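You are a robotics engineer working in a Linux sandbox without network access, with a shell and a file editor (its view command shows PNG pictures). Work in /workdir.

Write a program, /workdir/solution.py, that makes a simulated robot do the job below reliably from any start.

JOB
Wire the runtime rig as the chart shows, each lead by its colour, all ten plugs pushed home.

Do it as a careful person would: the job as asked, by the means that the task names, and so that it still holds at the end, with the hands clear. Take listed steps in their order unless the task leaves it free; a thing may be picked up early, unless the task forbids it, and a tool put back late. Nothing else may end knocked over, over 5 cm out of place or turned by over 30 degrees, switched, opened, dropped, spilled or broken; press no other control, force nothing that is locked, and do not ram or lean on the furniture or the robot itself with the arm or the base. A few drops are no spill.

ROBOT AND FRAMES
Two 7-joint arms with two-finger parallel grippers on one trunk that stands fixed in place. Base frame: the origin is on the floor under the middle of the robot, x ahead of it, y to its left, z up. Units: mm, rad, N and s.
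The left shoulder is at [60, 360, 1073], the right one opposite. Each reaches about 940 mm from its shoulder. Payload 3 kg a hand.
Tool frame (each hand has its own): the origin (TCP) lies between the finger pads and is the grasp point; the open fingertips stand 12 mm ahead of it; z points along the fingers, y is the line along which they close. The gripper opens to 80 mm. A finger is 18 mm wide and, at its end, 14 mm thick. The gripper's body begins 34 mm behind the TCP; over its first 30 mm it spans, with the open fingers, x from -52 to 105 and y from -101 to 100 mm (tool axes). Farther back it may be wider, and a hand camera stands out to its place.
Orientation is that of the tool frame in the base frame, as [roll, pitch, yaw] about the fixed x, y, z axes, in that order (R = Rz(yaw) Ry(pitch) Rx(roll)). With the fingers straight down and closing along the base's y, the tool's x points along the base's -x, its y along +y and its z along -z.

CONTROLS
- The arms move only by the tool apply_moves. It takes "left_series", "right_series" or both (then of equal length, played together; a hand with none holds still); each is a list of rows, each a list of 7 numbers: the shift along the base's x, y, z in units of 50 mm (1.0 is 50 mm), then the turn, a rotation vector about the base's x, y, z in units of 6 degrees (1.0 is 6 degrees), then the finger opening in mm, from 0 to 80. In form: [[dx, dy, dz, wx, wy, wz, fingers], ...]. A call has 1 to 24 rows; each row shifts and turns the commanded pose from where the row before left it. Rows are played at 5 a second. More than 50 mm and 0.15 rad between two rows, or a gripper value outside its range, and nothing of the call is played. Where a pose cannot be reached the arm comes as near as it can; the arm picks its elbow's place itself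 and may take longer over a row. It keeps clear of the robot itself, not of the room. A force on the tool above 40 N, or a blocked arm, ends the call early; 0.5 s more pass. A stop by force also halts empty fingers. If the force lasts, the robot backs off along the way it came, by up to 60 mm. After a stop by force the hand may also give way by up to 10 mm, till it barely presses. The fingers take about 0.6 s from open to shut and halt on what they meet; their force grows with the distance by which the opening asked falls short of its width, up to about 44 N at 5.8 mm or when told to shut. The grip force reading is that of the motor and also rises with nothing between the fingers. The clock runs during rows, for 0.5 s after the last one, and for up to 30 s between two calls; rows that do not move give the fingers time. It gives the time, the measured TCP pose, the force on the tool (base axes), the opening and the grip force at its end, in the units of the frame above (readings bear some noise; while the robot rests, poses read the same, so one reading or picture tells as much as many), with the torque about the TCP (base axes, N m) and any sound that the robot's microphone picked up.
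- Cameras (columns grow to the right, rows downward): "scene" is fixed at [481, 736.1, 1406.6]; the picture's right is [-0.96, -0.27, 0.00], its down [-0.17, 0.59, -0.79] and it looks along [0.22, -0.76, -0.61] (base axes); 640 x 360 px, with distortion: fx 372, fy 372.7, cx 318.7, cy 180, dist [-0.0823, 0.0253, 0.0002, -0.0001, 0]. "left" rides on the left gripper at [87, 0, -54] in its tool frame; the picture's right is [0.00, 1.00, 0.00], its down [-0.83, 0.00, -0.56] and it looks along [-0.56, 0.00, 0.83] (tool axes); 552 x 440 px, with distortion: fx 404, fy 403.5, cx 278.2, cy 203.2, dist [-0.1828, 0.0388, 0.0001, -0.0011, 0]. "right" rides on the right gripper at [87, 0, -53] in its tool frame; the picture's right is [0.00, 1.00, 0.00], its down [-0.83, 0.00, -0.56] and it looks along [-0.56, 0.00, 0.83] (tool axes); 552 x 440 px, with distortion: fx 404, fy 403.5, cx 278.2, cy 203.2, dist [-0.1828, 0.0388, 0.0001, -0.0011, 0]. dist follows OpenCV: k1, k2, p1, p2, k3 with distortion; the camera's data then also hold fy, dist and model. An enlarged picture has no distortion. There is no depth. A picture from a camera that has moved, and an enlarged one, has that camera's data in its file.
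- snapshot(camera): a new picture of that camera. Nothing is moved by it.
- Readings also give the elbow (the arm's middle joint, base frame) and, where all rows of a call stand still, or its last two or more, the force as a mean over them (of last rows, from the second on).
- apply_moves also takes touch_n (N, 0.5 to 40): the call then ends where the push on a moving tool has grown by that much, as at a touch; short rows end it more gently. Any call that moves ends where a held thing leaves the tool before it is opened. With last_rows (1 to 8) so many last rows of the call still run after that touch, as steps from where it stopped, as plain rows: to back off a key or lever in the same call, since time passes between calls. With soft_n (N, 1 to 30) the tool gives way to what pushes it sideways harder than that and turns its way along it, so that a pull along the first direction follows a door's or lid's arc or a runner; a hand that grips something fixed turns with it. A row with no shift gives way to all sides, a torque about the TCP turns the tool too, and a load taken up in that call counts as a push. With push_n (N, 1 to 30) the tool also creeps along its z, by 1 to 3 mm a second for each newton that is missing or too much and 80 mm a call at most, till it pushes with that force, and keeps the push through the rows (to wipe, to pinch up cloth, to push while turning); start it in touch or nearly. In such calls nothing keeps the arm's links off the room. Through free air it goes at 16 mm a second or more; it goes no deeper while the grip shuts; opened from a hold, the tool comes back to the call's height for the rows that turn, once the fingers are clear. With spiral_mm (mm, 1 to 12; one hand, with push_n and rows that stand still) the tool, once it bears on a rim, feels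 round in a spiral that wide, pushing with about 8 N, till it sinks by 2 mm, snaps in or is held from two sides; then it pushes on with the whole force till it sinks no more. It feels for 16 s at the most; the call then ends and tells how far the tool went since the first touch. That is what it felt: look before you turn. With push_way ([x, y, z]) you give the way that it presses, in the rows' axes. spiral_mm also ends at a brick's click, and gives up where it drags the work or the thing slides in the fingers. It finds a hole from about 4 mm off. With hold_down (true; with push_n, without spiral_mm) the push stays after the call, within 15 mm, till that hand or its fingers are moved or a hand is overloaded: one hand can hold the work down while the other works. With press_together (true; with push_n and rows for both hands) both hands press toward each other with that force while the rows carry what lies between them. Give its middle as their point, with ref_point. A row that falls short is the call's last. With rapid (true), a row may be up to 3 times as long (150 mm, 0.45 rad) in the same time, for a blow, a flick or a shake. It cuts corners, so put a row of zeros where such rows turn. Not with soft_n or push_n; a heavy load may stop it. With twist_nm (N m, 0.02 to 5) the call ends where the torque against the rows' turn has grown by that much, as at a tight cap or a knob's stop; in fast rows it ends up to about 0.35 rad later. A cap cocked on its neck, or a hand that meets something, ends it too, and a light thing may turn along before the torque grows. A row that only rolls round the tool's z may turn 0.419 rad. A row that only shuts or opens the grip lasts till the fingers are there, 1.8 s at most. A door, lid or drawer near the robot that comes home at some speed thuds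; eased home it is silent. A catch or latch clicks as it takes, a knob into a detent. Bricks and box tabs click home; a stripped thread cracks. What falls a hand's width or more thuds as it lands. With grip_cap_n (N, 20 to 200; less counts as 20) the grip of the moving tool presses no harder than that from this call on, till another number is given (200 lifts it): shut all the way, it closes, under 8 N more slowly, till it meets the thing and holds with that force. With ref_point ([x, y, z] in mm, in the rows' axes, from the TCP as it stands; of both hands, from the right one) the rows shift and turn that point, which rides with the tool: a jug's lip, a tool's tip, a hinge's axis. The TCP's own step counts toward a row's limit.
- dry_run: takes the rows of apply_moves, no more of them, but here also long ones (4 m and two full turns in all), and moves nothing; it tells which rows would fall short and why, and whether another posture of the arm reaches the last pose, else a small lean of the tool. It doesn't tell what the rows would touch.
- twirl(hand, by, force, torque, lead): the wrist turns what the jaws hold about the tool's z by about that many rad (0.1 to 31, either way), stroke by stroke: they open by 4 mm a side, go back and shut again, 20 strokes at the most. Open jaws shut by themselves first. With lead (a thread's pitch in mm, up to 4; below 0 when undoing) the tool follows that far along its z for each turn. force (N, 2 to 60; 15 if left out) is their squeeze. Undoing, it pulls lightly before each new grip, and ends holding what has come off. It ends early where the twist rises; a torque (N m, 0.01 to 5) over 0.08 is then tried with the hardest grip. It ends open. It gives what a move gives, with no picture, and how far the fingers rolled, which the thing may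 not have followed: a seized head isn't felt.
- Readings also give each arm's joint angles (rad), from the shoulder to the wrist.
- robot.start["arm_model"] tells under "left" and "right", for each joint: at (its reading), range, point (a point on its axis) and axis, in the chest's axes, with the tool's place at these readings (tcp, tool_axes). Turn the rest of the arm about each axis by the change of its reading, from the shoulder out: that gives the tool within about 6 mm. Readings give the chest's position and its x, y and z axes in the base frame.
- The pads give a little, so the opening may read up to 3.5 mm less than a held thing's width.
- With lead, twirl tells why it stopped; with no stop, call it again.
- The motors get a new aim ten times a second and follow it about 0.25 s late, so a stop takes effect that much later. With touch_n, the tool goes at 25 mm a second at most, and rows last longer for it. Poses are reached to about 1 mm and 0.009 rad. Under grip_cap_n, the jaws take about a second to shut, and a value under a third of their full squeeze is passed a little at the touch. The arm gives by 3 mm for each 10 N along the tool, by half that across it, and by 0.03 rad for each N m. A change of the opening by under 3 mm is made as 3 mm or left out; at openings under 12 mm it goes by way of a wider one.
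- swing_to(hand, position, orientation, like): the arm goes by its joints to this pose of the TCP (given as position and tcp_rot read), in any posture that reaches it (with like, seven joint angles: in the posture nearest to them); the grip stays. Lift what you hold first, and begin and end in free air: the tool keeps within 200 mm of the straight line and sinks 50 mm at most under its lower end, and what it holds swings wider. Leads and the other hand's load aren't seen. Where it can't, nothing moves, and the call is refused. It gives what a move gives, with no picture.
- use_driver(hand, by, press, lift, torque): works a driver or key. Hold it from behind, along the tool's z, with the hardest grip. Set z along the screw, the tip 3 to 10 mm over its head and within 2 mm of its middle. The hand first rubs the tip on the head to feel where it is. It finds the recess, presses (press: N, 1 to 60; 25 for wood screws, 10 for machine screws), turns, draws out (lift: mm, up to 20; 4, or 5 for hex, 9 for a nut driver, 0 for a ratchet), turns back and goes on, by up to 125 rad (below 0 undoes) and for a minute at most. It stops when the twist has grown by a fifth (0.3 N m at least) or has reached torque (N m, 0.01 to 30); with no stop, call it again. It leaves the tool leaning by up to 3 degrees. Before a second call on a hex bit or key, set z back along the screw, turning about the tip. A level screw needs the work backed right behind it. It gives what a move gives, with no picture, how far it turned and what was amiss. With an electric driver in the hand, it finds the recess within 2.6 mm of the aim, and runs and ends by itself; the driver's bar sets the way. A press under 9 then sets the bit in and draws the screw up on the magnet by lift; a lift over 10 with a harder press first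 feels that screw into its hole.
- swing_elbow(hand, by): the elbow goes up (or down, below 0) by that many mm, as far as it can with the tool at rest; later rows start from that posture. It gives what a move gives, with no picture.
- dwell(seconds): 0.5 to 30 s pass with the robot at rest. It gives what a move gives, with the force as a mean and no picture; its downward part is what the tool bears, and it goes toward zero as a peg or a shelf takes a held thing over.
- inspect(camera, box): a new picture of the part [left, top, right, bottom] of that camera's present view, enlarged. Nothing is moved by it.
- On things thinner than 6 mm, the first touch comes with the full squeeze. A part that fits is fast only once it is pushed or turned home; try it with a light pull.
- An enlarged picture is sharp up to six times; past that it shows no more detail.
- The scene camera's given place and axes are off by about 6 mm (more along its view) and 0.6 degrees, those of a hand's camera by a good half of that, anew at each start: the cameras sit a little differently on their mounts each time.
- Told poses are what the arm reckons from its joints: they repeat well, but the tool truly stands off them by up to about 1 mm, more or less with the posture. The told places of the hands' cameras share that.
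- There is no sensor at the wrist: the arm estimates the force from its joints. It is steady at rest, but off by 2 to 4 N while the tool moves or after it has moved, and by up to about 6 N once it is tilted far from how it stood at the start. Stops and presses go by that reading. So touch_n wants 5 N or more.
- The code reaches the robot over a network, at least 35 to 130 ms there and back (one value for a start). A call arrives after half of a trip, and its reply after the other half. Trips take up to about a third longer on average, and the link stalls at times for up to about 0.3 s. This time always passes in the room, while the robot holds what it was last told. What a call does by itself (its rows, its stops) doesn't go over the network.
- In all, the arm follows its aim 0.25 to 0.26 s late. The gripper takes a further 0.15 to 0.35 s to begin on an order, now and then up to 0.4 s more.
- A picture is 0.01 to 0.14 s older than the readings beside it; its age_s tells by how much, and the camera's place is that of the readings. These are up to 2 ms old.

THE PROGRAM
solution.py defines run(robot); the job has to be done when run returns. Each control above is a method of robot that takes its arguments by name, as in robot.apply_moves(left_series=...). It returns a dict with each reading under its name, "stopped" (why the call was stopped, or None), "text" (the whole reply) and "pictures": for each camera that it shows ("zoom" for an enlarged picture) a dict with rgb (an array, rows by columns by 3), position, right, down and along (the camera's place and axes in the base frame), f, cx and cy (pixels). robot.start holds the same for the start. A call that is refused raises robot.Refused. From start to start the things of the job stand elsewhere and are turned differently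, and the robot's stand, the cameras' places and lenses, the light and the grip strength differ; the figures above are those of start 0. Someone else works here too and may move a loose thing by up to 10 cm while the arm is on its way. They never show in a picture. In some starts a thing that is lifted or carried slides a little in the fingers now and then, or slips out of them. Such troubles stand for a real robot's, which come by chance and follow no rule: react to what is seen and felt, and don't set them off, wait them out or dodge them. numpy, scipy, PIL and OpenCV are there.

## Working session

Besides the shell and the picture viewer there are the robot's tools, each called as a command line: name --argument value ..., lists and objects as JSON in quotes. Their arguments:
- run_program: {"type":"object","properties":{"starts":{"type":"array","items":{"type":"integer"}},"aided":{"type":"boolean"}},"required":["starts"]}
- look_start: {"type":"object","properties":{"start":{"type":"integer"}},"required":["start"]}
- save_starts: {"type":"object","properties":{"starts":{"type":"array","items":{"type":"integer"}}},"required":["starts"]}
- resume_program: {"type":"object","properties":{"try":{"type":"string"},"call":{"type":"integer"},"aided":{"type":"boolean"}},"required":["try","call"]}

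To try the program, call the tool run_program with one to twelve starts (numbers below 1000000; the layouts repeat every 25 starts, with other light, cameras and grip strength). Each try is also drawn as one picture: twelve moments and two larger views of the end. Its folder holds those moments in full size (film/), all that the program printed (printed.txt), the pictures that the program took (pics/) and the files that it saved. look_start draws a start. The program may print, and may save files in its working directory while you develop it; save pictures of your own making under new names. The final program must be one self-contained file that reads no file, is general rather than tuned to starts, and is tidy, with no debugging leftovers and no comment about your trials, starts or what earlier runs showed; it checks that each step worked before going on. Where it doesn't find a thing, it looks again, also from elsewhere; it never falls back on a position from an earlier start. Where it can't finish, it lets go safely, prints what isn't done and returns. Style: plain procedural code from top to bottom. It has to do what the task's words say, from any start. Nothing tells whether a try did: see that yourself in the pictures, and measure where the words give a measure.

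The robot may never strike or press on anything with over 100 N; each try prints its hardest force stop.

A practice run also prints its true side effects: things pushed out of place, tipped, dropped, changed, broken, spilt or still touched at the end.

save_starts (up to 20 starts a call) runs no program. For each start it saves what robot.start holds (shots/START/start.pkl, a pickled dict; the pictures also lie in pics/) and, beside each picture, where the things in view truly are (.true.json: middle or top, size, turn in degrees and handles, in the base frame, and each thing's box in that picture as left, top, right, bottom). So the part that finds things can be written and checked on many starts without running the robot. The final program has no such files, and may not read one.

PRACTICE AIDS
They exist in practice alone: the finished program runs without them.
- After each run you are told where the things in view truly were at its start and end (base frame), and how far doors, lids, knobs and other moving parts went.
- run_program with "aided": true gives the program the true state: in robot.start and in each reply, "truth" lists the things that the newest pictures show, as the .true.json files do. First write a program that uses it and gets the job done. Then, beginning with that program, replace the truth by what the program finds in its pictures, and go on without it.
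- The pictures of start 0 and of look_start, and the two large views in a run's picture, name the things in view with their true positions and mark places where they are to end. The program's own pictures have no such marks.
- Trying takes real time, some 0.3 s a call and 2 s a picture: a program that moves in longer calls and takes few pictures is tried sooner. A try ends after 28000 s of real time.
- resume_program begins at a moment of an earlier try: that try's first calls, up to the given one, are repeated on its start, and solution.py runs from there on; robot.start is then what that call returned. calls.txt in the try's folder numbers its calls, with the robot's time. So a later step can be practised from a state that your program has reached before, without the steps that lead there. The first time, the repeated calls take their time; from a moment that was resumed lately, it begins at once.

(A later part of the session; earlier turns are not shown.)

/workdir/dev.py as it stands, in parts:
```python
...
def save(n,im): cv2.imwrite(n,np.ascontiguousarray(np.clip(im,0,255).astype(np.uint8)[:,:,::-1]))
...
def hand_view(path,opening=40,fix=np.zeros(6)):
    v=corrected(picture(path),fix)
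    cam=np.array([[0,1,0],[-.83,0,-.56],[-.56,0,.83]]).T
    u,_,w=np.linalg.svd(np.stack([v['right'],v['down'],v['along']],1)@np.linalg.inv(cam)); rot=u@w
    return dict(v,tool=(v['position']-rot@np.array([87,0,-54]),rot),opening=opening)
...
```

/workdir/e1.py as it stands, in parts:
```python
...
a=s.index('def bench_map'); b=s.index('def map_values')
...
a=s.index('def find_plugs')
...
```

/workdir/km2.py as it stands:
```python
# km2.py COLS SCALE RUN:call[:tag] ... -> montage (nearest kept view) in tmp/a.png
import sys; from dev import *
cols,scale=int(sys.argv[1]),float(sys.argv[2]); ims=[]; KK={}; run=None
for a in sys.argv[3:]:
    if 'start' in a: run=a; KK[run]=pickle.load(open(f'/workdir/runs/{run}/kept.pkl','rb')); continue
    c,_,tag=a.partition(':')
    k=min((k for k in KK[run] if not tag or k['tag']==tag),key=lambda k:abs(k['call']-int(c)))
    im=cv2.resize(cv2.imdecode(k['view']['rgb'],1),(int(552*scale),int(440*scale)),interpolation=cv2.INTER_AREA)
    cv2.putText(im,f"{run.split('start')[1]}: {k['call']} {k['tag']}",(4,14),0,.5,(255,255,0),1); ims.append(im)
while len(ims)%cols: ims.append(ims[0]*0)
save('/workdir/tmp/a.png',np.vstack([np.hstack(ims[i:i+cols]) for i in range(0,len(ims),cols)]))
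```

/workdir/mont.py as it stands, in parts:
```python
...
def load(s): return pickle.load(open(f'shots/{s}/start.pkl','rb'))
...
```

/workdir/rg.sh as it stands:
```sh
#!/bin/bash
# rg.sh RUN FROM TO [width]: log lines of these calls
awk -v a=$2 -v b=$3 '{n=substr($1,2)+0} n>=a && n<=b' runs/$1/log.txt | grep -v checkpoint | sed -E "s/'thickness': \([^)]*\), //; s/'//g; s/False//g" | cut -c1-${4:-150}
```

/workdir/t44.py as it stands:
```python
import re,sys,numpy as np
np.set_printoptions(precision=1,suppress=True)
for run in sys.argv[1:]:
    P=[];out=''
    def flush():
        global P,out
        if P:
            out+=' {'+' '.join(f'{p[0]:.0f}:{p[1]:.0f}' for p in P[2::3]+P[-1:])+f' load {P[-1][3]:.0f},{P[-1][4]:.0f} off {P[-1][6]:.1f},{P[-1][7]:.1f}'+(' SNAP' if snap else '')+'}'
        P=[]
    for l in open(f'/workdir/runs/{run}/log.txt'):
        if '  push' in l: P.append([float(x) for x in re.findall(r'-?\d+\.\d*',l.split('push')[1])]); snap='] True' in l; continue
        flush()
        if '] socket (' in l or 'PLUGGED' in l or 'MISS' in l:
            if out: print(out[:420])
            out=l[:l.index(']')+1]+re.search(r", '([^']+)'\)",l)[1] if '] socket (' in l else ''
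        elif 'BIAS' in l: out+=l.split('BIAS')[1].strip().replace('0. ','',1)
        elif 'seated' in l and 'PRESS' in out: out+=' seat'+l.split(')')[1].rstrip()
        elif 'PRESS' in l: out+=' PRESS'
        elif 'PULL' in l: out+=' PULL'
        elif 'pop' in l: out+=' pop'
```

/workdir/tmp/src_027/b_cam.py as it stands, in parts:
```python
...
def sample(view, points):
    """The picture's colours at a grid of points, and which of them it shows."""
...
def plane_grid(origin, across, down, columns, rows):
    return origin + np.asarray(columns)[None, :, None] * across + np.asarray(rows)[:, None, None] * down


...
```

run_program --starts '[212,213,214,215,216,217,218,219,220,221,222,223]' --aided false

```text
start 212: the program ran to its end; ended at 470 s after 382 calls; force stops 0; side effects: none; picture: runs/027_start212/film.png
truly, at the start (base frame, mm): black lead middle [557.0, -6.0, 746.0]; black plug middle [618.0, 73.0, 746.0], turned -54.0 degrees; black plug middle [654.0, 34.0, 747.0], turned -56.0 degrees; red lead middle [562.0, 182.0, 743.0]; red plug middle [635.0, 256.0, 746.0], turned -63.0 degrees; red plug middle [665.0, 197.0, 746.0], turned -63.0 degrees; yellow lead middle [555.0, -26.0, 743.0]; yellow plug middle [658.0, -32.0, 746.0], turned -109.0 degrees; yellow plug middle [629.0, -91.0, 746.0], turned -112.0 degrees; green lead middle [524.0, -275.0, 743.0]; green plug middle [624.0, -298.0, 746.0], turned -122.0 degrees; green plug middle [588.0, -354.0, 746.0], turned -122.0 degrees; white lead middle [521.0, -165.0, 743.0]; white plug middle [621.0, -141.0, 746.0], turned -95.0 degrees; white plug middle [615.0, -207.0, 746.0], turned -95.0 degrees; bench supply middle [818.0, 189.0, 795.0], turned -91.0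 degrees
truly, at the end (base frame, mm): black lead middle [641.0, 116.0, 768.0]; black plug middle [720.0, 218.0, 782.0], turned -90.0 degrees; black plug middle [727.0, 18.0, 782.0], turned -90.0 degrees; red lead middle [628.0, 116.0, 763.0]; red plug middle [721.0, 163.0, 782.0], turned -91.0 degrees; red plug middle [727.0, 72.0, 782.0], turned -90.0 degrees; yellow lead middle [632.0, -73.0, 763.0]; yellow plug middle [725.0, -36.0, 781.0], turned -90.0 degrees; yellow plug middle [726.0, -112.0, 782.0], turned -91.0 degrees; green lead middle [635.0, -237.0, 769.0]; green plug middle [727.0, -166.0, 782.0], turned -90.0 degrees; green plug middle [727.0, -304.0, 782.0], turned -91.0 degrees; white lead middle [649.0, -258.0, 773.0]; white plug middle [727.0, -220.0, 782.0], turned -91.0 degrees; white plug middle [726.0, -360.0, 782.0], turned -91.0 degrees; fume fan middle [850.0, 480.0, 845.0], turned 180.0 degrees

start 213: the program ran to its end; ended at 570 s after 474 calls; force stops 0; side effects: none; picture: runs/027_start213/film.png
truly, at the start (base frame, mm): black lead middle [573.0, 101.0, 743.0]; black plug middle [672.0, 133.0, 746.0], turned -91.0 degrees; black plug middle [671.0, 67.0, 746.0], turned -91.0 degrees; red lead middle [504.0, 188.0, 743.0]; red plug middle [589.0, 248.0, 746.0], turned -74.0 degrees; red plug middle [608.0, 184.0, 746.0], turned -74.0 degrees; yellow lead middle [558.0, 6.0, 744.0]; yellow plug middle [657.0, 28.0, 746.0], turned -100.0 degrees; yellow plug middle [645.0, -37.0, 746.0], turned -100.0 degrees; green lead middle [547.0, -272.0, 743.0]; green plug middle [635.0, -219.0, 746.0], turned -78.0 degrees; green plug middle [649.0, -283.0, 746.0], turned -78.0 degrees; white lead middle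 [452.0, -19.0, 741.0]; white plug middle [554.0, -24.0, 746.0], turned -112.0 degrees; white plug middle [530.0, -86.0, 746.0], turned -112.0 degrees; bench supply middle [825.0, 233.0, 795.0], turned -90.0 degrees
truly, at the end (base frame, mm): black lead middle [643.0, 164.0, 767.0]; black plug middle [728.0, 261.0, 782.0], turned -90.0 degrees; black plug middle [728.0, 68.0, 782.0], turned -91.0 degrees; red lead middle [632.0, 163.0, 763.0]; red plug middle [727.0, 205.0, 782.0], turned -90.0 degrees; red plug middle [729.0, 122.0, 782.0], turned -90.0 degrees; yellow lead middle [632.0, -30.0, 768.0]; yellow plug middle [725.0, 14.0, 782.0], turned -90.0 degrees; yellow plug middle [724.0, -63.0, 782.0], turned -90.0 degrees; green lead middle [636.0, -194.0, 767.0]; green plug middle [727.0, -117.0, 782.0], turned -90.0 degrees; green plug middle [727.0, -252.0, 782.0], turned -91.0 degrees; white lead middle [643.0, -214.0, 769.0]; white plug middle [726.0, -171.0, 782.0], turned -90.0 degrees; white plug middle [727.0, -308.0, 782.0], turned -91.0 degrees; fume fan middle [850.0, 530.0, 845.0], turned 180.0 degrees

start 214: the program ran to its end; ended at 724 s after 588 calls; force stops 0; side effects: none; picture: runs/027_start214/film.png
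truly, at the start (base frame, mm): black lead middle [615.0, 163.0, 743.0]; black plug middle [707.0, 211.0, 746.0], turned -81.0 degrees; black plug middle [717.0, 146.0, 746.0], turned -81.0 degrees; red lead middle [604.0, 280.0, 743.0]; red plug middle [681.0, 351.0, 746.0], turned -65.0 degrees; red plug middle [708.0, 291.0, 746.0], turned -65.0 degrees; yellow lead middle [580.0, -23.0, 743.0]; yellow plug middle [646.0, 53.0, 746.0], turned -60.0 degrees; yellow plug middle [679.0, -4.0, 746.0], turned -60.0 degrees; green lead middle [608.0, -225.0, 743.0]; green plug middle [709.0, -236.0, 746.0], turned -115.0 degrees; green plug middle [683.0, -298.0, 746.0], turned -116.0 degrees; white lead middle [641.0, -193.0, 744.0]; white plug middle [696.0, -106.0, 746.0], turned -51.0 degrees; white plug middle [736.0, -157.0, 746.0], turned -51.0 degrees; runtime logger middle [850.0, -232.0, 795.0], turned -90.0 degrees
truly, at the end (base frame, mm): black lead middle [680.0, 208.0, 767.0]; black plug middle [747.0, 314.0, 782.0], turned -86.0 degrees; black plug middle [778.0, 118.0, 782.0], turned -90.0 degrees; red lead middle [670.0, 205.0, 763.0]; red plug middle [751.0, 259.0, 782.0], turned -87.0 degrees; red plug middle [779.0, 172.0, 782.0], turned -90.0 degrees; yellow lead middle [682.0, 24.0, 765.0]; yellow plug middle [776.0, 63.0, 782.0], turned -89.0 degrees; yellow plug middle [774.0, -13.0, 782.0], turned -90.0 degrees; green lead middle [688.0, -150.0, 767.0]; green plug middle [776.0, -68.0, 782.0], turned -89.0 degrees; green plug middle [777.0, -204.0, 782.0], turned -90.0 degrees; white lead middle [688.0, -176.0, 766.0]; white plug middle [777.0, -121.0, 782.0], turned -90.0 degrees; white plug middle [777.0, -259.0, 782.0], turned -91.0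 degrees; bench supply middle [846.0, 291.0, 795.0], turned -87.0 degrees

start 215: the program ran to its end; ended at 597 s after 457 calls; force stops 0; side effects: none; picture: runs/027_start215/film.png
truly, at the start (base frame, mm): black lead middle [605.0, 45.0, 743.0]; black plug middle [707.0, 65.0, 746.0], turned -97.0 degrees; black plug middle [698.0, 0.0, 746.0], turned -97.0 degrees; red lead middle [612.0, 139.0, 743.0]; red plug middle [698.0, 197.0, 746.0], turned -74.0 degrees; red plug middle [716.0, 134.0, 746.0], turned -74.0 degrees; yellow lead middle [609.0, -145.0, 743.0]; yellow plug middle [696.0, -94.0, 746.0], turned -79.0 degrees; yellow plug middle [708.0, -159.0, 746.0], turned -79.0 degrees; green lead middle [570.0, -345.0, 743.0]; green plug middle [671.0, -327.0, 746.0], turned -99.0 degrees; green plug middle [661.0, -392.0, 746.0], turned -99.0 degrees; white lead middle [522.0, -137.0, 743.0]; white plug middle [625.0, -132.0, 746.0], turned -106.0 degrees; white plug middle [607.0, -195.0, 746.0], turned -106.0 degrees; bench supply middle [875.0, 133.0, 795.0], turned -90.0 degrees
truly, at the end (base frame, mm): black lead middle [693.0, 63.0, 767.0]; black plug middle [777.0, 161.0, 782.0], turned -89.0 degrees; black plug middle [778.0, -32.0, 782.0], turned -91.0 degrees; red lead middle [683.0, 63.0, 763.0]; red plug middle [778.0, 105.0, 782.0], turned -90.0 degrees; red plug middle [779.0, 22.0, 782.0], turned -90.0 degrees; yellow lead middle [682.0, -124.0, 763.0]; yellow plug middle [775.0, -86.0, 782.0], turned -90.0 degrees; yellow plug middle [775.0, -162.0, 781.0], turned -90.0 degrees; green lead middle [685.0, -286.0, 767.0]; green plug middle [777.0, -216.0, 782.0], turned -90.0 degrees; green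 plug middle [777.0, -354.0, 782.0], turned -90.0 degrees; white lead middle [685.0, -340.0, 765.0]; white plug middle [776.0, -270.0, 782.0], turned -90.0 degrees; white plug middle [776.0, -410.0, 782.0], turned -90.0 degrees; fume fan rotor middle [900.0, 434.0, 862.0], turned to 0.0 degrees (shut 0.0, open 360.0)
truly, parts that move: fume fan rotor turns from 0 (shut) to 360 (open) degrees: 0 at the start, 0 to 0 on the way, 0 at the end

start 216: the program ran to its end; ended at 1095 s after 854 calls; force stops 0; side effects: none; picture: runs/027_start216/film.png
truly, at the start (base frame, mm): black lead middle [582.0, 164.0, 743.0]; black plug middle [682.0, 192.0, 746.0], turned -93.0 degrees; black plug middle [679.0, 126.0, 746.0], turned -93.0 degrees; red lead middle [601.0, 337.0, 743.0]; red plug middle [705.0, 347.0, 746.0], turned -103.0 degrees; red plug middle [690.0, 282.0, 746.0], turned -103.0 degrees; yellow lead middle [564.0, 31.0, 744.0]; yellow plug middle [666.0, 49.0, 746.0], turned -98.0 degrees; yellow plug middle [651.0, -17.0, 747.0], turned -99.0 degrees; green lead middle [554.0, -197.0, 743.0]; green plug middle [652.0, -167.0, 746.0], turned -92.0 degrees; green plug middle [650.0, -233.0, 746.0], turned -92.0 degrees; white lead middle [641.0, -14.0, 743.0]; white plug middle [743.0, -7.0, 746.0], turned -106.0 degrees; white plug middle [726.0, -71.0, 746.0], turned -104.0 degrees; runtime logger middle [828.0, -235.0, 795.0], turned -95.0 degrees
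truly, at the end (base frame, mm): black lead middle [682.0, 200.0, 767.0]; black plug middle [758.0, 307.0, 782.0], turned -73.0 degrees; black plug middle [777.0, 118.0, 782.0], turned -90.0 degrees; red lead middle [681.0, 202.0, 765.0]; red plug middle [774.0, 254.0, 782.0], turned -73.0 degrees; red plug middle [778.0, 172.0, 782.0], turned -90.0 degrees; yellow lead middle [682.0, 25.0, 764.0]; yellow plug middle [775.0, 64.0, 782.0], turned -90.0 degrees; yellow plug middle [774.0, -14.0, 782.0], turned -90.0 degrees; green lead middle [685.0, -139.0, 765.0]; green plug middle [777.0, -68.0, 782.0], turned -89.0 degrees; green plug middle [777.0, -208.0, 782.0], turned -90.0 degrees; white lead middle [690.0, -193.0, 772.0]; white plug middle [778.0, -264.0, 782.0], turned -91.0 degrees; white plug middle [778.0, -122.0, 782.0], turned 90.0 degrees; bench supply middle [859.0, 309.0, 795.0], turned -73.0 degrees

start 217: the program ran to its end; ended at 618 s after 507 calls; force stops 0; side effects: none; picture: runs/027_start217/film.png
truly, at the start (base frame, mm): black lead middle [556.0, 45.0, 743.0]; black plug middle [657.0, 69.0, 746.0], turned -95.0 degrees; black plug middle [651.0, 3.0, 746.0], turned -95.0 degrees; red lead middle [571.0, 195.0, 743.0]; red plug middle [670.0, 225.0, 746.0], turned -92.0 degrees; red plug middle [668.0, 159.0, 746.0], turned -92.0 degrees; yellow lead middle [564.0, -95.0, 744.0]; yellow plug middle [657.0, -55.0, 746.0], turned -84.0 degrees; yellow plug middle [662.0, -119.0, 747.0], turned -89.0 degrees; green lead middle [503.0, -447.0, 743.0]; green plug middle [572.0, -371.0, 746.0], turned -61.0 degrees; green plug middle [604.0, -429.0, 746.0], turned -61.0 degrees; white lead middle [584.0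, -145.0, 743.0]; white plug middle [682.0, -177.0, 746.0], turned -126.0 degrees; white plug middle [642.0, -229.0, 746.0], turned -126.0 degrees; bench supply middle [812.0, 136.0, 795.0], turned -89.0 degrees
truly, at the end (base frame, mm): black lead middle [637.0, 60.0, 767.0]; black plug middle [714.0, 161.0, 782.0], turned -88.0 degrees; black plug middle [729.0, -32.0, 782.0], turned -90.0 degrees; red lead middle [627.0, 59.0, 764.0]; red plug middle [716.0, 105.0, 782.0], turned -88.0 degrees; red plug middle [729.0, 22.0, 782.0], turned -90.0 degrees; yellow lead middle [632.0, -124.0, 766.0]; yellow plug middle [725.0, -86.0, 782.0], turned -91.0 degrees; yellow plug middle [725.0, -163.0, 782.0], turned -90.0 degrees; green lead middle [635.0, -286.0, 766.0]; green plug middle [726.0, -217.0, 782.0], turned -90.0 degrees; green plug middle [728.0, -353.0, 782.0], turned -91.0 degrees; white lead middle [636.0, -340.0, 765.0]; white plug middle [727.0, -271.0, 782.0], turned -90.0 degrees; white plug middle [727.0, -409.0, 782.0], turned -91.0 degrees; fume fan middle [850.0, 430.0, 845.0], turned 180.0 degrees

start 218: the program ran to its end; ended at 527 s after 430 calls; force stops 0; side effects: none; picture: runs/027_start218/film.png
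truly, at the start (base frame, mm): black lead middle [579.0, 7.0, 743.0]; black plug middle [666.0, 63.0, 746.0], turned -76.0 degrees; black plug middle [682.0, -1.0, 746.0], turned -76.0 degrees; red lead middle [559.0, 126.0, 743.0]; red plug middle [645.0, 185.0, 746.0], turned -74.0 degrees; red plug middle [663.0, 121.0, 746.0], turned -74.0 degrees; yellow lead middle [576.0, -140.0, 743.0]; yellow plug middle [651.0, -71.0, 746.0], turned -66.0 degrees; yellow plug middle [677.0, -132.0, 746.0], turned -66.0 degrees; green lead middle [612.0, -398.0, 743.0]; green plug middle [710.0, -365.0, 746.0], turned -90.0 degrees; green plug middle [709.0, -431.0, 746.0], turned -90.0 degrees; white lead middle [588.0, -298.0, 743.0]; white plug middle [670.0, -237.0, 746.0], turned -72.0 degrees; white plug middle [691.0, -300.0, 746.0], turned -72.0 degrees; bench supply middle [869.0, 134.0, 795.0], turned -86.0 degrees
truly, at the end (base frame, mm): black lead middle [687.0, 57.0, 767.0]; black plug middle [769.0, 155.0, 782.0], turned -85.0 degrees; black plug middle [777.0, -32.0, 782.0], turned -91.0 degrees; red lead middle [680.0, 58.0, 764.0]; red plug middle [773.0, 99.0, 782.0], turned -86.0 degrees; red plug middle [778.0, 22.0, 782.0], turned -90.0 degrees; yellow lead middle [681.0, -124.0, 766.0]; yellow plug middle [775.0, -86.0, 782.0], turned -90.0 degrees; yellow plug middle [774.0, -163.0, 782.0], turned -90.0 degrees; green lead middle [689.0, -297.0, 763.0]; green plug middle [777.0, -217.0, 782.0], turned -90.0 degrees; green plug middle [777.0, -355.0, 782.0], turned -88.0 degrees; white lead middle [691.0, -326.0, 762.0]; white plug middle [777.0, -271.0, 782.0], turned -90.0 degrees; white plug middle [777.0, -410.0, 782.0], turned -90.0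 degrees; scrap tray middle [635.0, 525.0, 773.0], turned -90.0 degrees

start 219: the program ran to its end; ended at 540 s after 455 calls; force stops 0; side effects: none; picture: runs/027_start219/film.png
truly, at the start (base frame, mm): black lead middle [538.0, 132.0, 744.0]; black plug middle [637.0, 166.0, 746.0], turned -94.0 degrees; black plug middle [633.0, 101.0, 746.0], turned -94.0 degrees; red lead middle [434.0, 123.0, 743.0]; red plug middle [522.0, 180.0, 746.0], turned -76.0 degrees; red plug middle [538.0, 116.0, 746.0], turned -76.0 degrees; yellow lead middle [508.0, 40.0, 743.0]; yellow plug middle [609.0, 28.0, 746.0], turned -116.0 degrees; yellow plug middle [580.0, -31.0, 746.0], turned -116.0 degrees; green lead middle [413.0, -255.0, 742.0]; green plug middle [516.0, -247.0, 746.0], turned -105.0 degrees; green plug middle [499.0, -311.0, 746.0], turned -104.0 degrees; white lead middle [467.0, -81.0, 743.0]; white plug middle [569.0, -93.0, 746.0], turned -116.0 degrees; white plug middle [540.0, -153.0, 746.0], turned -116.0 degrees; runtime logger middle [715.0, -281.0, 795.0], turned -91.0 degrees
truly, at the end (base frame, mm): black lead middle [593.0, 161.0, 770.0]; black plug middle [677.0, 261.0, 782.0], turned -90.0 degrees; black plug middle [678.0, 67.0, 782.0], turned -90.0 degrees; red lead middle [582.0, 162.0, 764.0]; red plug middle [677.0, 205.0, 782.0], turned -90.0 degrees; red plug middle [678.0, 121.0, 782.0], turned -90.0 degrees; yellow lead middle [582.0, -24.0, 765.0]; yellow plug middle [675.0, 13.0, 782.0], turned -90.0 degrees; yellow plug middle [675.0, -63.0, 782.0], turned -91.0 degrees; green lead middle [585.0, -185.0, 768.0]; green plug middle [677.0, -117.0, 782.0], turned -90.0 degrees; green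 plug middle [677.0, -253.0, 782.0], turned -91.0 degrees; white lead middle [586.0, -241.0, 765.0]; white plug middle [677.0, -171.0, 782.0], turned -90.0 degrees; white plug middle [678.0, -310.0, 782.0], turned -90.0 degrees; fume fan middle [800.0, 530.0, 845.0], turned 180.0 degrees

start 220: the program ran to its end; ended at 620 s after 539 calls; force stops 0; side effects: none; picture: runs/027_start220/film.png
truly, at the start (base frame, mm): black lead middle [539.0, 126.0, 744.0]; black plug middle [639.0, 97.0, 746.0], turned -123.0 degrees; black plug middle [601.0, 43.0, 746.0], turned -125.0 degrees; red lead middle [532.0, 204.0, 744.0]; red plug middle [624.0, 253.0, 746.0], turned -81.0 degrees; red plug middle [634.0, 189.0, 746.0], turned -80.0 degrees; yellow lead middle [544.0, -72.0, 743.0]; yellow plug middle [643.0, -49.0, 746.0], turned -96.0 degrees; yellow plug middle [635.0, -115.0, 746.0], turned -96.0 degrees; green lead middle [531.0, -313.0, 743.0]; green plug middle [630.0, -284.0, 746.0], turned -92.0 degrees; green plug middle [628.0, -350.0, 746.0], turned -92.0 degrees; white lead middle [571.0, -184.0, 743.0]; white plug middle [667.0, -147.0, 746.0], turned -88.0 degrees; white plug middle [669.0, -213.0, 746.0], turned -88.0 degrees; bench supply middle [801.0, 190.0, 795.0], turned -89.0 degrees
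truly, at the end (base frame, mm): black lead middle [644.0, 115.0, 773.0]; black plug middle [729.0, 216.0, 782.0], turned -89.0 degrees; black plug middle [728.0, 18.0, 782.0], turned -90.0 degrees; red lead middle [633.0, 115.0, 764.0]; red plug middle [730.0, 160.0, 782.0], turned -90.0 degrees; red plug middle [729.0, 72.0, 782.0], turned -90.0 degrees; yellow lead middle [632.0, -73.0, 764.0]; yellow plug middle [725.0, -36.0, 782.0], turned -91.0 degrees; yellow plug middle [725.0, -113.0, 782.0], turned -90.0 degrees; green lead middle [635.0, -242.0, 767.0]; green plug middle [726.0, -168.0, 782.0], turned -89.0 degrees; green plug middle [728.0, -303.0, 782.0], turned -91.0 degrees; white lead middle [644.0, -264.0, 769.0]; white plug middle [727.0, -221.0, 782.0], turned -90.0 degrees; white plug middle [727.0, -359.0, 782.0], turned -91.0 degrees; alcohol bottle cap middle [775.0, 565.0, 894.0], turned -80.0 degrees

start 221: the program ran to its end; ended at 613 s after 490 calls; force stops 0; side effects: none; picture: runs/027_start221/film.png
truly, at the start (base frame, mm): black lead middle [527.0, 207.0, 743.0]; black plug middle [631.0, 208.0, 746.0], turned -108.0 degrees; black plug middle [610.0, 145.0, 746.0], turned -108.0 degrees; red lead middle [556.0, 349.0, 743.0]; red plug middle [660.0, 355.0, 746.0], turned -105.0 degrees; red plug middle [643.0, 292.0, 746.0], turned -105.0 degrees; yellow lead middle [528.0, -19.0, 743.0]; yellow plug middle [609.0, 41.0, 746.0], turned -73.0 degrees; yellow plug middle [629.0, -23.0, 746.0], turned -73.0 degrees; green lead middle [528.0, -289.0, 743.0]; green plug middle [590.0, -208.0, 746.0], turned -56.0 degrees; green plug middle [627.0, -263.0, 746.0], turned -56.0 degrees; white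 lead middle [590.0, -97.0, 743.0]; white plug middle [687.0, -63.0, 746.0], turned -89.0 degrees; white plug middle [688.0, -129.0, 746.0], turned -89.0 degrees; runtime logger middle [768.0, -233.0, 795.0], turned -90.0 degrees
truly, at the end (base frame, mm): black lead middle [643.0, 213.0, 768.0]; black plug middle [726.0, 311.0, 782.0], turned -90.0 degrees; black plug middle [729.0, 117.0, 782.0], turned -90.0 degrees; red lead middle [632.0, 213.0, 763.0]; red plug middle [727.0, 255.0, 782.0], turned -90.0 degrees; red plug middle [729.0, 171.0, 782.0], turned -90.0 degrees; yellow lead middle [631.0, 25.0, 765.0]; yellow plug middle [724.0, 63.0, 782.0], turned -90.0 degrees; yellow plug middle [725.0, -13.0, 782.0], turned -90.0 degrees; green lead middle [635.0, -136.0, 767.0]; green plug middle [727.0, -67.0, 782.0], turned -90.0 degrees; green plug middle [727.0, -205.0, 782.0], turned -90.0 degrees; white lead middle [636.0, -190.0, 764.0]; white plug middle [727.0, -121.0, 782.0], turned -90.0 degrees; white plug middle [728.0, -261.0, 782.0], turned -90.0 degrees; bench supply middle [825.0, 283.0, 795.0], turned -90.0 degrees

start 222: the program ran to its end; ended at 589 s after 462 calls; force stops 0; side effects: none; picture: runs/027_start222/film.png
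truly, at the start (base frame, mm): black lead middle [612.0, 84.0, 743.0]; black plug middle [716.0, 88.0, 746.0], turned -107.0 degrees; black plug middle [697.0, 24.0, 746.0], turned -107.0 degrees; red lead middle [615.0, 214.0, 743.0]; red plug middle [719.0, 222.0, 746.0], turned -104.0 degrees; red plug middle [703.0, 158.0, 746.0], turned -104.0 degrees; yellow lead middle [643.0, -97.0, 743.0]; yellow plug middle [734.0, -56.0, 746.0], turned -82.0 degrees; yellow plug middle [743.0, -122.0, 746.0], turned -82.0 degrees; green lead middle [567.0, -323.0, 743.0]; green plug middle [668.0, -305.0, 746.0], turned -99.0 degrees; green plug middle [658.0, -370.0, 746.0], turned -99.0 degrees; white lead middle [563.0, -207.0, 743.0]; white plug middle [639.0, -137.0, 746.0], turned -66.0 degrees; white plug middle [665.0, -198.0, 746.0], turned -66.0 degrees; runtime logger middle [845.0, -335.0, 795.0], turned -86.0 degrees
truly, at the end (base frame, mm): black lead middle [692.0, 112.0, 766.0]; black plug middle [773.0, 214.0, 782.0], turned -87.0 degrees; black plug middle [779.0, 17.0, 782.0], turned -90.0 degrees; red lead middle [682.0, 112.0, 762.0]; red plug middle [776.0, 158.0, 782.0], turned -87.0 degrees; red plug middle [778.0, 71.0, 782.0], turned -90.0 degrees; yellow lead middle [681.0, -69.0, 765.0]; yellow plug middle [774.0, -37.0, 782.0], turned -90.0 degrees; yellow plug middle [774.0, -113.0, 782.0], turned -90.0 degrees; green lead middle [688.0, -250.0, 767.0]; green plug middle [776.0, -167.0, 782.0], turned -91.0 degrees; green plug middle [777.0, -304.0, 782.0], turned -90.0 degrees; white lead middle [689.0, -279.0, 763.0]; white plug middle [775.0, -221.0, 782.0], turned -90.0 degrees; white plug middle [777.0, -360.0, 782.0], turned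 -91.0 degrees; fume fan middle [900.0, 480.0, 845.0], turned 180.0 degrees

start 223: the program ran to its end; ended at 538 s after 425 calls; force stops 0; side effects: none; picture: runs/027_start223/film.png
truly, at the start (base frame, mm): black lead middle [586.0, 215.0, 743.0]; black plug middle [690.0, 217.0, 746.0], turned -107.0 degrees; black plug middle [670.0, 154.0, 746.0], turned -107.0 degrees; red lead middle [621.0, 326.0, 743.0]; red plug middle [709.0, 382.0, 746.0], turned -76.0 degrees; red plug middle [725.0, 318.0, 746.0], turned -76.0 degrees; yellow lead middle [569.0, 24.0, 743.0]; yellow plug middle [660.0, 69.0, 746.0], turned -83.0 degrees; yellow plug middle [668.0, 3.0, 746.0], turned -83.0 degrees; green lead middle [535.0, -142.0, 743.0]; green plug middle [628.0, -96.0, 746.0], turned -83.0 degrees; green plug middle [636.0, -162.0, 746.0], turned -83.0 degrees; white lead middle [640.0, -74.0, 745.0]; white plug middle [743.0, -82.0, 746.0], turned -115.0 degrees; white plug middle [715.0, -141.0, 746.0], turned -115.0 degrees; runtime logger middle [823.0, -240.0, 795.0], turned -96.0 degrees
truly, at the end (base frame, mm): black lead middle [687.0, 213.0, 767.0]; black plug middle [763.0, 311.0, 782.0], turned -91.0 degrees; black plug middle [778.0, 118.0, 782.0], turned -90.0 degrees; red lead middle [675.0, 217.0, 763.0]; red plug middle [762.0, 255.0, 782.0], turned -91.0 degrees; red plug middle [778.0, 172.0, 782.0], turned -90.0 degrees; yellow lead middle [681.0, 26.0, 766.0]; yellow plug middle [775.0, 64.0, 783.0], turned -90.0 degrees; yellow plug middle [774.0, -13.0, 782.0], turned -90.0 degrees; green lead middle [686.0, -140.0, 767.0]; green plug middle [776.0, -67.0, 782.0], turned -90.0 degrees; green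 plug middle [777.0, -214.0, 782.0], turned -90.0 degrees; white lead middle [687.0, -199.0, 766.0]; white plug middle [776.0, -121.0, 782.0], turned -90.0 degrees; white plug middle [777.0, -270.0, 782.0], turned -91.0 degrees; bench supply middle [860.0, 282.0, 795.0], turned -91.0 degrees
```

```bash
cd /workdir; python3 ev.py '027*' | cut -c1-300; grep -h "!!" runs/027_*/log.txt | cut -c1-120; diff -r src tmp/src_027 && echo same
```

```text
027:212 r r b b y y w w g g 
027:213 Sb Sb r r b b y y Sg w w g Tg(429) g 
027:214 Sb r r b b y y Sg w w ~X(403) ~X(425) ~X(445) Rg(470) ~X(492) ~<g g 
027:215 Sb r r b b y y w Tw(310) w Tg(362) <g Tg(414) g 
027:216 r r b b Sw y Ty(269) <@@@@y X(354) X(376) X(388) Tw(409) X(431) X(449) X(469) Sw @@@@w @@@@w X(635) <X(659) Tg(678) @@@@g X(761) Tg(776) @@@@g 
027:217 Sb r r Sy b b Sw y y w w #X(424) g g 
027:218 r r b <b y y Sg w w g Rg~(386) g 
027:219 Sb r r b b y y w w <g g 
027:220 Sb Sb Sb r r @@pb Tb(276) b y y w w g g 
027:221 r r b b y y w w ~X(373) g Rg(442) g 
027:222 Sb r r b b y y w w g Tg(403) Tg(418) g 
027:223 r r b b y y w w g <g 
same
```

```bash
cd /workdir && cat ev.py; for r in runs/027_*; do echo -n "${r##*start}: "; grep "seated" $r/log.txt | tail -10 | awk '{printf "%s ", $(NF-1)}'; echo; done; for r in runs/027_*; do grep -E "  push .* [1-9][0-9]*$" $r/log.txt | grep "True" | awk '{printf "%s ", $NF}'; done
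```

```text
# ev.py GLOB...: one line of events per run
import glob,re,sys
for pat in sys.argv[1:]:
  for f in sorted(glob.glob(f'/workdir/runs/{pat}/log.txt'),key=lambda f:int(f.split('start')[1].split('/')[0])):
    out=[];cur='';skip=False
    for l in open(f):
        n=l[1:l.index(']')] if l.startswith('[') else ''
        m=re.search(r'\] (SHIFT|DRAG|PULL) (\w+)',l)
        if m:
            if cur: out.append(cur)
            cur=('S' if m[1]=='SHIFT' else 'P' if m[1]=='PULL' else 'R' if "'rise'" in l else 'T')+m[2][0]; skip=m[1]!='SHIFT'
        elif re.search(r'\] (seek|lanes)',l) and cur: out.append(cur); cur=''
        elif 'SWEEP' in l: cur+='~'
        elif 'DRAW' in l: cur+='<'
        elif 'close []' in l or 'replan None' in l: cur+='?'*('?' not in cur)
        elif 'SNAGGED' in l or re.search(r'foreign ([1-9]\d\.|\d+\.\d+ .*\(19\))',l): cur+='#'*('#' not in cur)
        elif 'spiral' in l or 'RIM' in l: cur+='@'
        elif 'PRESS' in l: cur+='p'
        elif 'NO ENTRY' in l or 'LOST' in l: cur+='!'
        elif '!!' in l or 'travel' in l or 'BOX S' in l: cur+='*'*('*' not in cur)
        elif 'MISS' in l and 'MISSING' not in l:
            out.append(cur+('' if skip else 'X')+f'({n})'); cur=''; skip=False
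        elif 'PLUGGED' in l: out.append(cur+l.split('PLUGGED ')[1][0]); cur=''
    print(f.split('/')[-2].replace('_start',':'),' '.join(out),cur)
212: 0.9 0.9 -0.2 -0.0 1.4 2.3 2.4 0.3 0.9 1.8 
213: 0.7 1.3 0.5 0.9 0.9 0.8 1.6 0.5 1.7 0.4 
214: 0.2 2.1 0.5 0.1 2.3 0.9 1.3 0.7 0.7 1.1 
215: 0.1 0.3 0.7 1.1 1.3 0.7 1.1 0.2 0.9 1.8 
216: -0.0 1.8 0.8 0.4 2.4 0.6 1.7 -0.7 0.9 0.8 
217: 0.1 0.9 -0.2 0.3 2.0 0.8 1.1 0.0 1.4 1.3 
218: 1.3 1.7 0.2 0.3 1.6 1.7 2.5 -0.2 1.5 1.5 
219: -0.5 0.6 -0.3 0.5 1.5 0.9 1.0 0.1 1.8 1.2 
220: -0.4 0.5 -0.0 1.2 2.3 0.7 1.1 0.5 0.9 2.0 
221: -0.0 1.6 -0.4 0.0 1.3 0.9 0.7 0.5 2.1 2.0 
222: 0.2 1.3 0.1 1.7 1.9 1.3 0.9 0.8 0.8 0.9 
223: -0.1 1.1 0.3 0.6 1.8 1.0 0.8 -0.3 1.2 0.8 
1 1 2 1 2 5 6 1 1 1 1 1 2 1 6 1 1 1 1 
```

```bash
cd /workdir && grep -E "calibrated" runs/027_start216/log.txt | cut -c1-250; ./rg.sh 027_start216 286 392 170 | grep -v "  push"; python3 t44.py 027_start216 | cut -c1-420
```

```text
[14] calibrated 36 1.43 {'supply': ([777.4, 284.8, 16.9]), 'driver': ([790.1, 117.9, -0. ]), 'sphere': ([789.2, -67.2, -0.4]), 'logger': ([ 766.8, -229. ,  -5.5])}
[288] foreign 0.0 [np.int32(3), np.int32(3)]
[289] shoulder [ 21.9 -0.1 -11.6] true []
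[289] socket (sphere, LED) [789.4 -13.6 782. ] [789.1 -67.6 -0.4] [] force [-2.0, 3.2, 0.6]
[294] RIM 0 0
[301] RIM 0 -3
[308] RIM 0 3
[315] RIM 0 -6
[328] left [-0.4, 0.7, -0.7]
[328] PLUGGED yellow (sphere, LED) 393.6
[336] seek white -38 [[715.1, -70.2, -20.8, 65.2]] true []
[341] seek white 52 [[714.3, -69.9, -20.8, 73.7]] true []
[346] seek white -128 [[695.6, -81.1, -53.5, 67.2]] true []
[346] plan white (logger, CH 2) 0.0 [[695.6, -81.1, -53.5, 67.2]] {tilt: 0.77, back: 26.0, skew: 0.17, opening: 20.84, cost: 8.73, roll: 0.0, hand: right}
[346] plan white (sphere, TEMP) 6.1 [[714.3, -69.9, -20.8, 73.7]] {tilt: 0.77, back: 20.0, skew: 0.0, opening: 17.5, cost: 3.26, roll: 0.0, hand: right}
[349] close [[694.8, -81.7, -52.7, 57.2]] true []
[349] replan {tilt: 0.77, back: 23.0, skew: 0.17, opening: 20.84, cost: 9.71, roll: 0.0, hand: right}
[352] down [0.9 0.8 9.5] [-0.2, 1.1, 0.9] True
[354] MISS
[358] seek white -70 [[716.2, -68.2, -20.2, 63.4]] true []
[363] seek white 20 [[715.6, -68.3, -20.4, 72.6], [696.7, -82.1, -54.9, 62.3]] true []
[368] seek white -160 [[715.5, -67.5, -20.1, 62.3]] true []
[368] plan white (logger, CH 2) 0.0 [[696.7, -82.1, -54.9, 62.3]] {tilt: 0.77, back: 23.0, skew: 0.35, opening: 24.76, cost: 17.38, roll: 0.0, hand: right}
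[368] plan white (sphere, TEMP) 6.0 [[715.6, -68.3, -20.4, 72.6]] {tilt: 0.66, back: 20.0, skew: 0.0, opening: 17.5, cost: 3.6, roll: 0.0, hand: right}
[371] close [[713.6, -68.3, -20.2, 58.2]] true []
[371] replan {tilt: 0.66, back: 20.0, skew: 0.0, opening: 17.5, cost: 4.13, roll: 0.0, hand: right}
[374] down [0.4 1.1 9.4] [-0.4, 2.6, 2.0] True
[376] MISS
[380] seek white -82 [[696.2, -83.7, -56.4, 66.1], [715.4, -68.7, -19.9, 64.0]] true []
[380] plan white (logger, CH 2) 0.0 [[696.2, -83.7, -56.4, 66.1]] {tilt: 0.77, back: 20.0, skew: 0.35, opening: 24.76, cost: 18.28, roll: 0.0, hand: right}
[380] plan white (sphere, TEMP) 5.8 [[715.4, -68.7, -19.9, 64.0]] {tilt: 0.56, back: 20.0, skew: 0.0, opening: 17.5, cost: 8.72, roll: 0.0, hand: right}
[383] close [[713.1, -68.9, -19.8, 72.5], [694.1, -83.8, -55.0, 66.9]] true []
[383] replan {tilt: 0.56, back: 20.0, skew: 0.0, opening: 17.5, cost: 9.33, roll: 0.0, hand: right}
[386] down [0.5 0.5 9.7] [-0.8, 2.2, 2.2] True
[388] MISS
[392] seek white -84 [[695.7, -84.6, -56.9, 67.3], [715.4, -68.3, -18.3, 62.2]] true []
[71]IN + {1:1 6:4 10:10 14:10 load 1,0 off -0.1,0.2 SNAP}
[105]OUT + {2:1 6:4 9:12 11:20 14:13 load 0,-0 off 3.7,0.0 SNAP}
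[145]IN - {1:1 6:4 9:12 13:16 13:16 load 5,1 off -0.5,-0.2 SNAP}
[180]OUT - {2:1 5:5 9:11 14:15 14:15 load -5,2 off 3.5,0.2 SNAP}
[241]LED OUT {0:2 4:10 8:8 load 0,3 off -0.2,-0.1 SNAP}
[289]LED {-2:9 -2:9 load -1,1 off 0.7,0.6} {-2:7 -2:12 load -2,3 off 0.3,-3.0} {-2:8 -2:13 load -3,2 off 0.1,2.9} {-1:6 -1:12 load -4,2 off -0.4,-6.2} {0:3 4:10 7:9 load 3,2 off 3.0,0.2 SNAP}
[516]CH 2 {-2:9 -2:9 load -0,1 off -0.1,-0.4} {-2:10 -2:10 load -2,2 off -0.2,-3.2} {-2:6 -2:12 load -1,1 off 0.3,2.9} {-2:9 -2:9 load -2,1 off -1.2,-6.8} {1:2 5:6 7:16 12:20 12:20 load -1,1 off 1.6,-1.0 SNAP}
[579]TEMP {-3:9 -3:9 load -2,1 off -0.5,-0.3} {-2:9 -2:9 load -2,1 off -0.6,-3.1} {-2:12 -2:12 load -1,1 off 0.5,2.6} {-2:9 -2:9 load -2,2 off 0.2,-6.2} {1:2 6:6 8:14 11:11 load 6,-2 off 2.8,0.1 SNAP}
[655]LUX
[697]CH 1 {-2:8 -2:14 load -1,2 off -0.1,-0.4} {-2:9 -2:9 load -2,0 off -0.2,-3.7} {-2:10 -2:10 load -0,2 off -0.1,2.9} {-2:9 -2:9 load -2,2 off -0.8,-5.7} {-1:5 5:4 8:13 11:15 load 2,2 off 1.9,-0.4 SNAP}
[757]LUX
[795]LUX {-2:4 -1:11 load -2,2 off 1.7,-0.5} {-2:7 -1:13 load -1,2 off 0.4,-3.0} {-1:7 -1:13 load -4,3 off 0.5,4.1} {-1:7 -1:13 load -3,4 off 0.0,-6.2} {-0:2 5:6 7:13 10:20 10:26 13:23 load 9,0 off 3.3,-0.9 SNAP}
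```

```bash
cd /workdir && cat > t46.py <<'EOF'
import pickle,glob,numpy as np,sys
np.set_printoptions(precision=1,suppress=True,linewidth=200)
for p in sys.argv[1:]:
  for f in sorted(glob.glob(f'runs/{p}/cells.pkl')):
    C=pickle.load(open(f,'rb')); c=C[min(C)]
    sh={'left':[],'right':[]}
    import re
    L=open(f.replace('cells.pkl','log.txt')).read()
    s=[float(x) for x in re.findall(r'shoulder \[\s*\S+\s+(\S+)',L)]
    print(f.split('/')[1][-3:],*[ (c['fix'][h]*[1,1,1,57.3,57.3,57.3]) for h in ('left','right')],s)
EOF
python3 t46.py '024*' '027*'
```

```text
200 [ 2.4  0.3  1.  -0.5  0.1 -0.1] [ 0.7  0.9 -2.7 -0.  -0.3 -0. ] [-0.5, -0.3, -0.9, -0.7, -0.6, -0.2, -0.1, 0.5, 0.0, -0.8]
201 [-0.3  1.1 -3.9  0.   0.2 -0. ] [ 0.4  0.7 -0.3  0.1  0.1 -0.2] [-0.2, 0.1, -0.8, -0.2, -0.7, -0.9, -0.6, -0.8, -0.3, -0.2]
202 [ 0.1 -0.   2.8 -0.1 -0.3 -0.2] [-1.8 -1.4  2.7 -0.1 -0.1 -0.4] [-0.2, -0.6, -0.5, 0.2, -0.1, -0.4, -0.6, -1.1, -0.6, 0.2]
203 [-1.1  2.5  0.1  0.2  0.  -0. ] [-1.   3.6 -4.7 -0.4  0.2 -0.2] [-0.0, 0.4, -0.1, -0.4, 0.2, -0.5, 0.0, -0.2, -0.2, -0.1]
204 [-0.2 -0.5  5.2 -0.  -0.3 -0. ] [ 0.3  1.2 -2.1  0.2  0.   0.1] [0.7, 0.5, 0.6, 0.5, -0.1, 0.1, 0.2, 0.4, 0.0, -0.3]
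205 [-0.7 -0.2  1.   0.2 -0.5 -0.1] [ 0.9  0.8 -4.5 -0.1  0.2  0.2] [-0.7, -0.2, -0.2, -0.4, -0.6, -0.5, -0.5, -0.3, -0.6, -0.7]
206 [-3.5 -0.3  1.4  0.5  0.3 -0.2] [ 1.7 -1.8 -2.2 -0.  -0.1  0.1] [-0.4, -0.8, -0.9, -1.5, -1.4, -0.8, -1.5, -1.4, -1.6, -1.0, -1.5]
207 [ 0.3 -1.6  3.9 -0.1 -0.1 -0.4] [-1.3  0.4 -3.1 -0.3  0.1  0.2] [-0.1, 0.3, 0.5, 1.4, 1.2, -0.9, -1.1, -0.8, -1.2, -0.7]
208 [-2.9 -1.8 10.2  0.2 -0.1 -0.2] [ 2.9  0.3  3.1  0.2 -0.1  0.1] [0.2, 0.3, -0.1, -0.3, 0.1, 0.2, 0.3, 0.7, 0.4, 0.0]
209 [ 4.1 -2.1  2.3 -0.   0.4  0. ] [ 2.8  2.6 -1.3  0.1 -0.3  0. ] [-0.3, -0.2, -0.2, -0.7, -0.1, 0.7, 0.1, -0.2, -0.2, -0.0]
210 [-1.  -0.2  5.3 -0.1  0.  -0. ] [ 2.7 -3.4 -3.7 -0.3 -0.2  0.5] [-0.6, -0.2, -0.5, -0.8, -0.7, 0.9, 0.5, 0.6, 1.0, -0.5]
211 [ 0.2 -0.4  4.9  0.   0.3 -0.3] [ 1.9  2.   3.8 -0.1 -0.5  0.1] [1.7, 1.5, 1.2, 1.7, 1.7, -0.8, -1.1, -1.5, -0.9, -1.3]
212 [ 1.1 -0.9  3.8 -0.5 -0.2 -0.1] [  0.4   3.1 -12.6   0.1   0.   -0.3] [-1.0, -0.5, -0.8, -0.9, -0.2, -0.2, -0.5, 0.3, -0.3, -0.7]
213 [ 0.5 -3.9  0.1  0.1  0.1 -0.6] [ 3.1  2.5 -4.8 -0.1  0.  -0. ] [-0.3, -0.2, -0.4, -0.3, -0.4, -0.2, -0.7, 0.4, -0.3, -0.4]
214 [ 1.3 -2.5  2.2 -0.  -0.1 -0.2] [ 3.7 -2.7 -1.1  0.1  0.   0.2] [0.4, 0.3, 0.6, 0.7, -0.2, 0.7, -0.4, -0.2, 0.4, -0.2]
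215 [ 0.   3.2  1.1  0.1  0.2 -0.4] [-0.8 -2.9  4.1  0.3 -0.1  0.1] [0.7, 0.7, -1.5, 0.2, -0.9, -1.3, -0.9, -1.3, -1.3, -1.0]
216 [-3.4  0.9 -5.   0.5  0.1  0.3] [ 3.5 -4.  -0.2 -0.4 -0.2  0.7] [1.6, 1.7, 1.7, 1.0, 1.7, -0.1, -1.6, 0.1, 0.9, -0.2, -1.0, 1.2]
217 [ 1.5 -1.   0.5 -0.1  0.1  0.1] [-1.9  0.1 -0.6 -0.2  0.1  0.3] [-1.0, -0.9, -0.6, -1.6, -0.2, -0.9, -0.8, -0.9, -0.5, 0.0]
218 [ 1.2  3.9  6.  -0.   0.1 -0. ] [-2.2 -0.2 -2.9  0.  -0.3 -0. ] [-1.0, -0.4, -0.7, -0.3, -0.5, -0.8, -0.6, -0.6, -0.4, -0.1]
219 [ 1.5  1.1  1.1 -0.3 -0.4 -0.1] [-2.1  3.7  0.7  0.  -0.5  0.3] [0.2, 0.4, 0.5, 0.1, 0.8, 0.5, 0.3, 0.7, 0.1, 0.7]
220 [ 1.2 -0.   8.3  0.4  0.1 -0.1] [ 0.  -1.2  4.4 -0.1 -0.4  0.5] [0.1, 0.8, 0.9, 0.2, 0.3, 0.4, 0.5, 1.0, 0.4, 0.0]
221 [ 1.5  0.9 -5.4 -0.  -0.3  0.2] [ 2.  -3.3  5.3 -0.2 -0.1  0.2] [-1.4, -1.6, -1.7, -1.7, 1.0, -1.7, 0.6, 0.8, 1.5, 0.9]
222 [ 0.5  1.4  1.6  0.1  0.3 -0.1] [-0.2  2.3 -1.8 -0.1 -0.2  0.3] [-0.7, -0.4, -0.6, -1.0, 0.1, -0.2, -0.1, -0.3, -0.3, 0.2]
223 [ 0.3 -2.1  4.7  0.  -0.2  0.2] [-2.9 -1.1 -3.6  0.  -0.2  0.1] [-1.5, -0.2, -1.5, -1.3, -0.8, -1.2, -0.5, -1.0, -0.6, -0.7]
```

```bash
cd /workdir && python3 km2.py 4 0.6 027_start216 71:hand 289:hand 516:hand 579:hand 697:hand 795:hand 027_start221 70:hand 500:hand; ls runs/027_start216/pics | head -20
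```

```text
000_left.json
000_left.png
000_right.json
000_right.png
000_scene.json
000_scene.png
002_left.json
002_left.png
004_right.json
004_right.png
009_right.json
009_right.png
011_right.json
011_right.png
015_left.json
015_left.png
017_left.json
017_left.png
056_right.json
056_right.png
```

View /workdir/tmp/a.png

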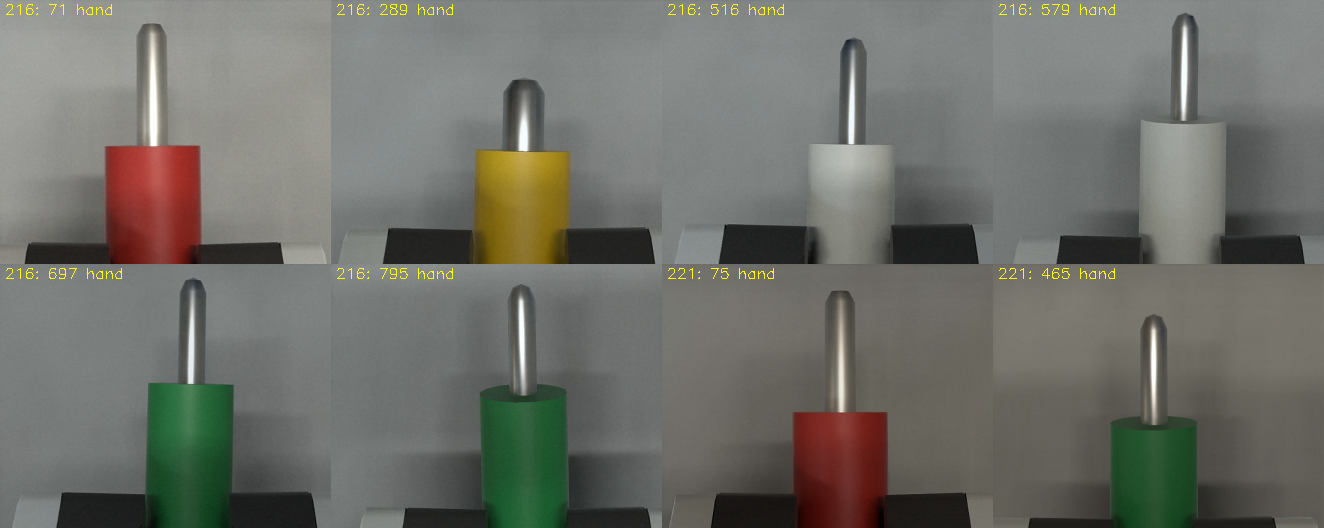

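```bash
cd /workdir && cat > t47.py <<'EOF'
from dev import *
ims=[]
for run in ['027_start216','027_start221','024_start206','024_start211','027_start212','027_start215','024_start200','024_start208']:
    row=[]
    for hand in ('left','right'):
        fs=sorted(glob.glob(f'runs/{run}/pics/0[01]?_{hand}.json'))
        for f in (fs[0],fs[-1]):
            v=hand_view(f[:-5]); pos,rot=v['tool']
            g=plane_grid(pos+rot[:,0]*9,rot[:,1],-rot[:,2],np.arange(-75,75,.45),np.arange(-22,28,.45))
            im=sample(v,g)[0]; im[:,im.shape[1]//2]=255; row.append(im)
    ims.append(np.hstack(row))
save('tmp/a.png',np.vstack(ims))
EOF
python3 t47.py
```

```text
(no output)
```

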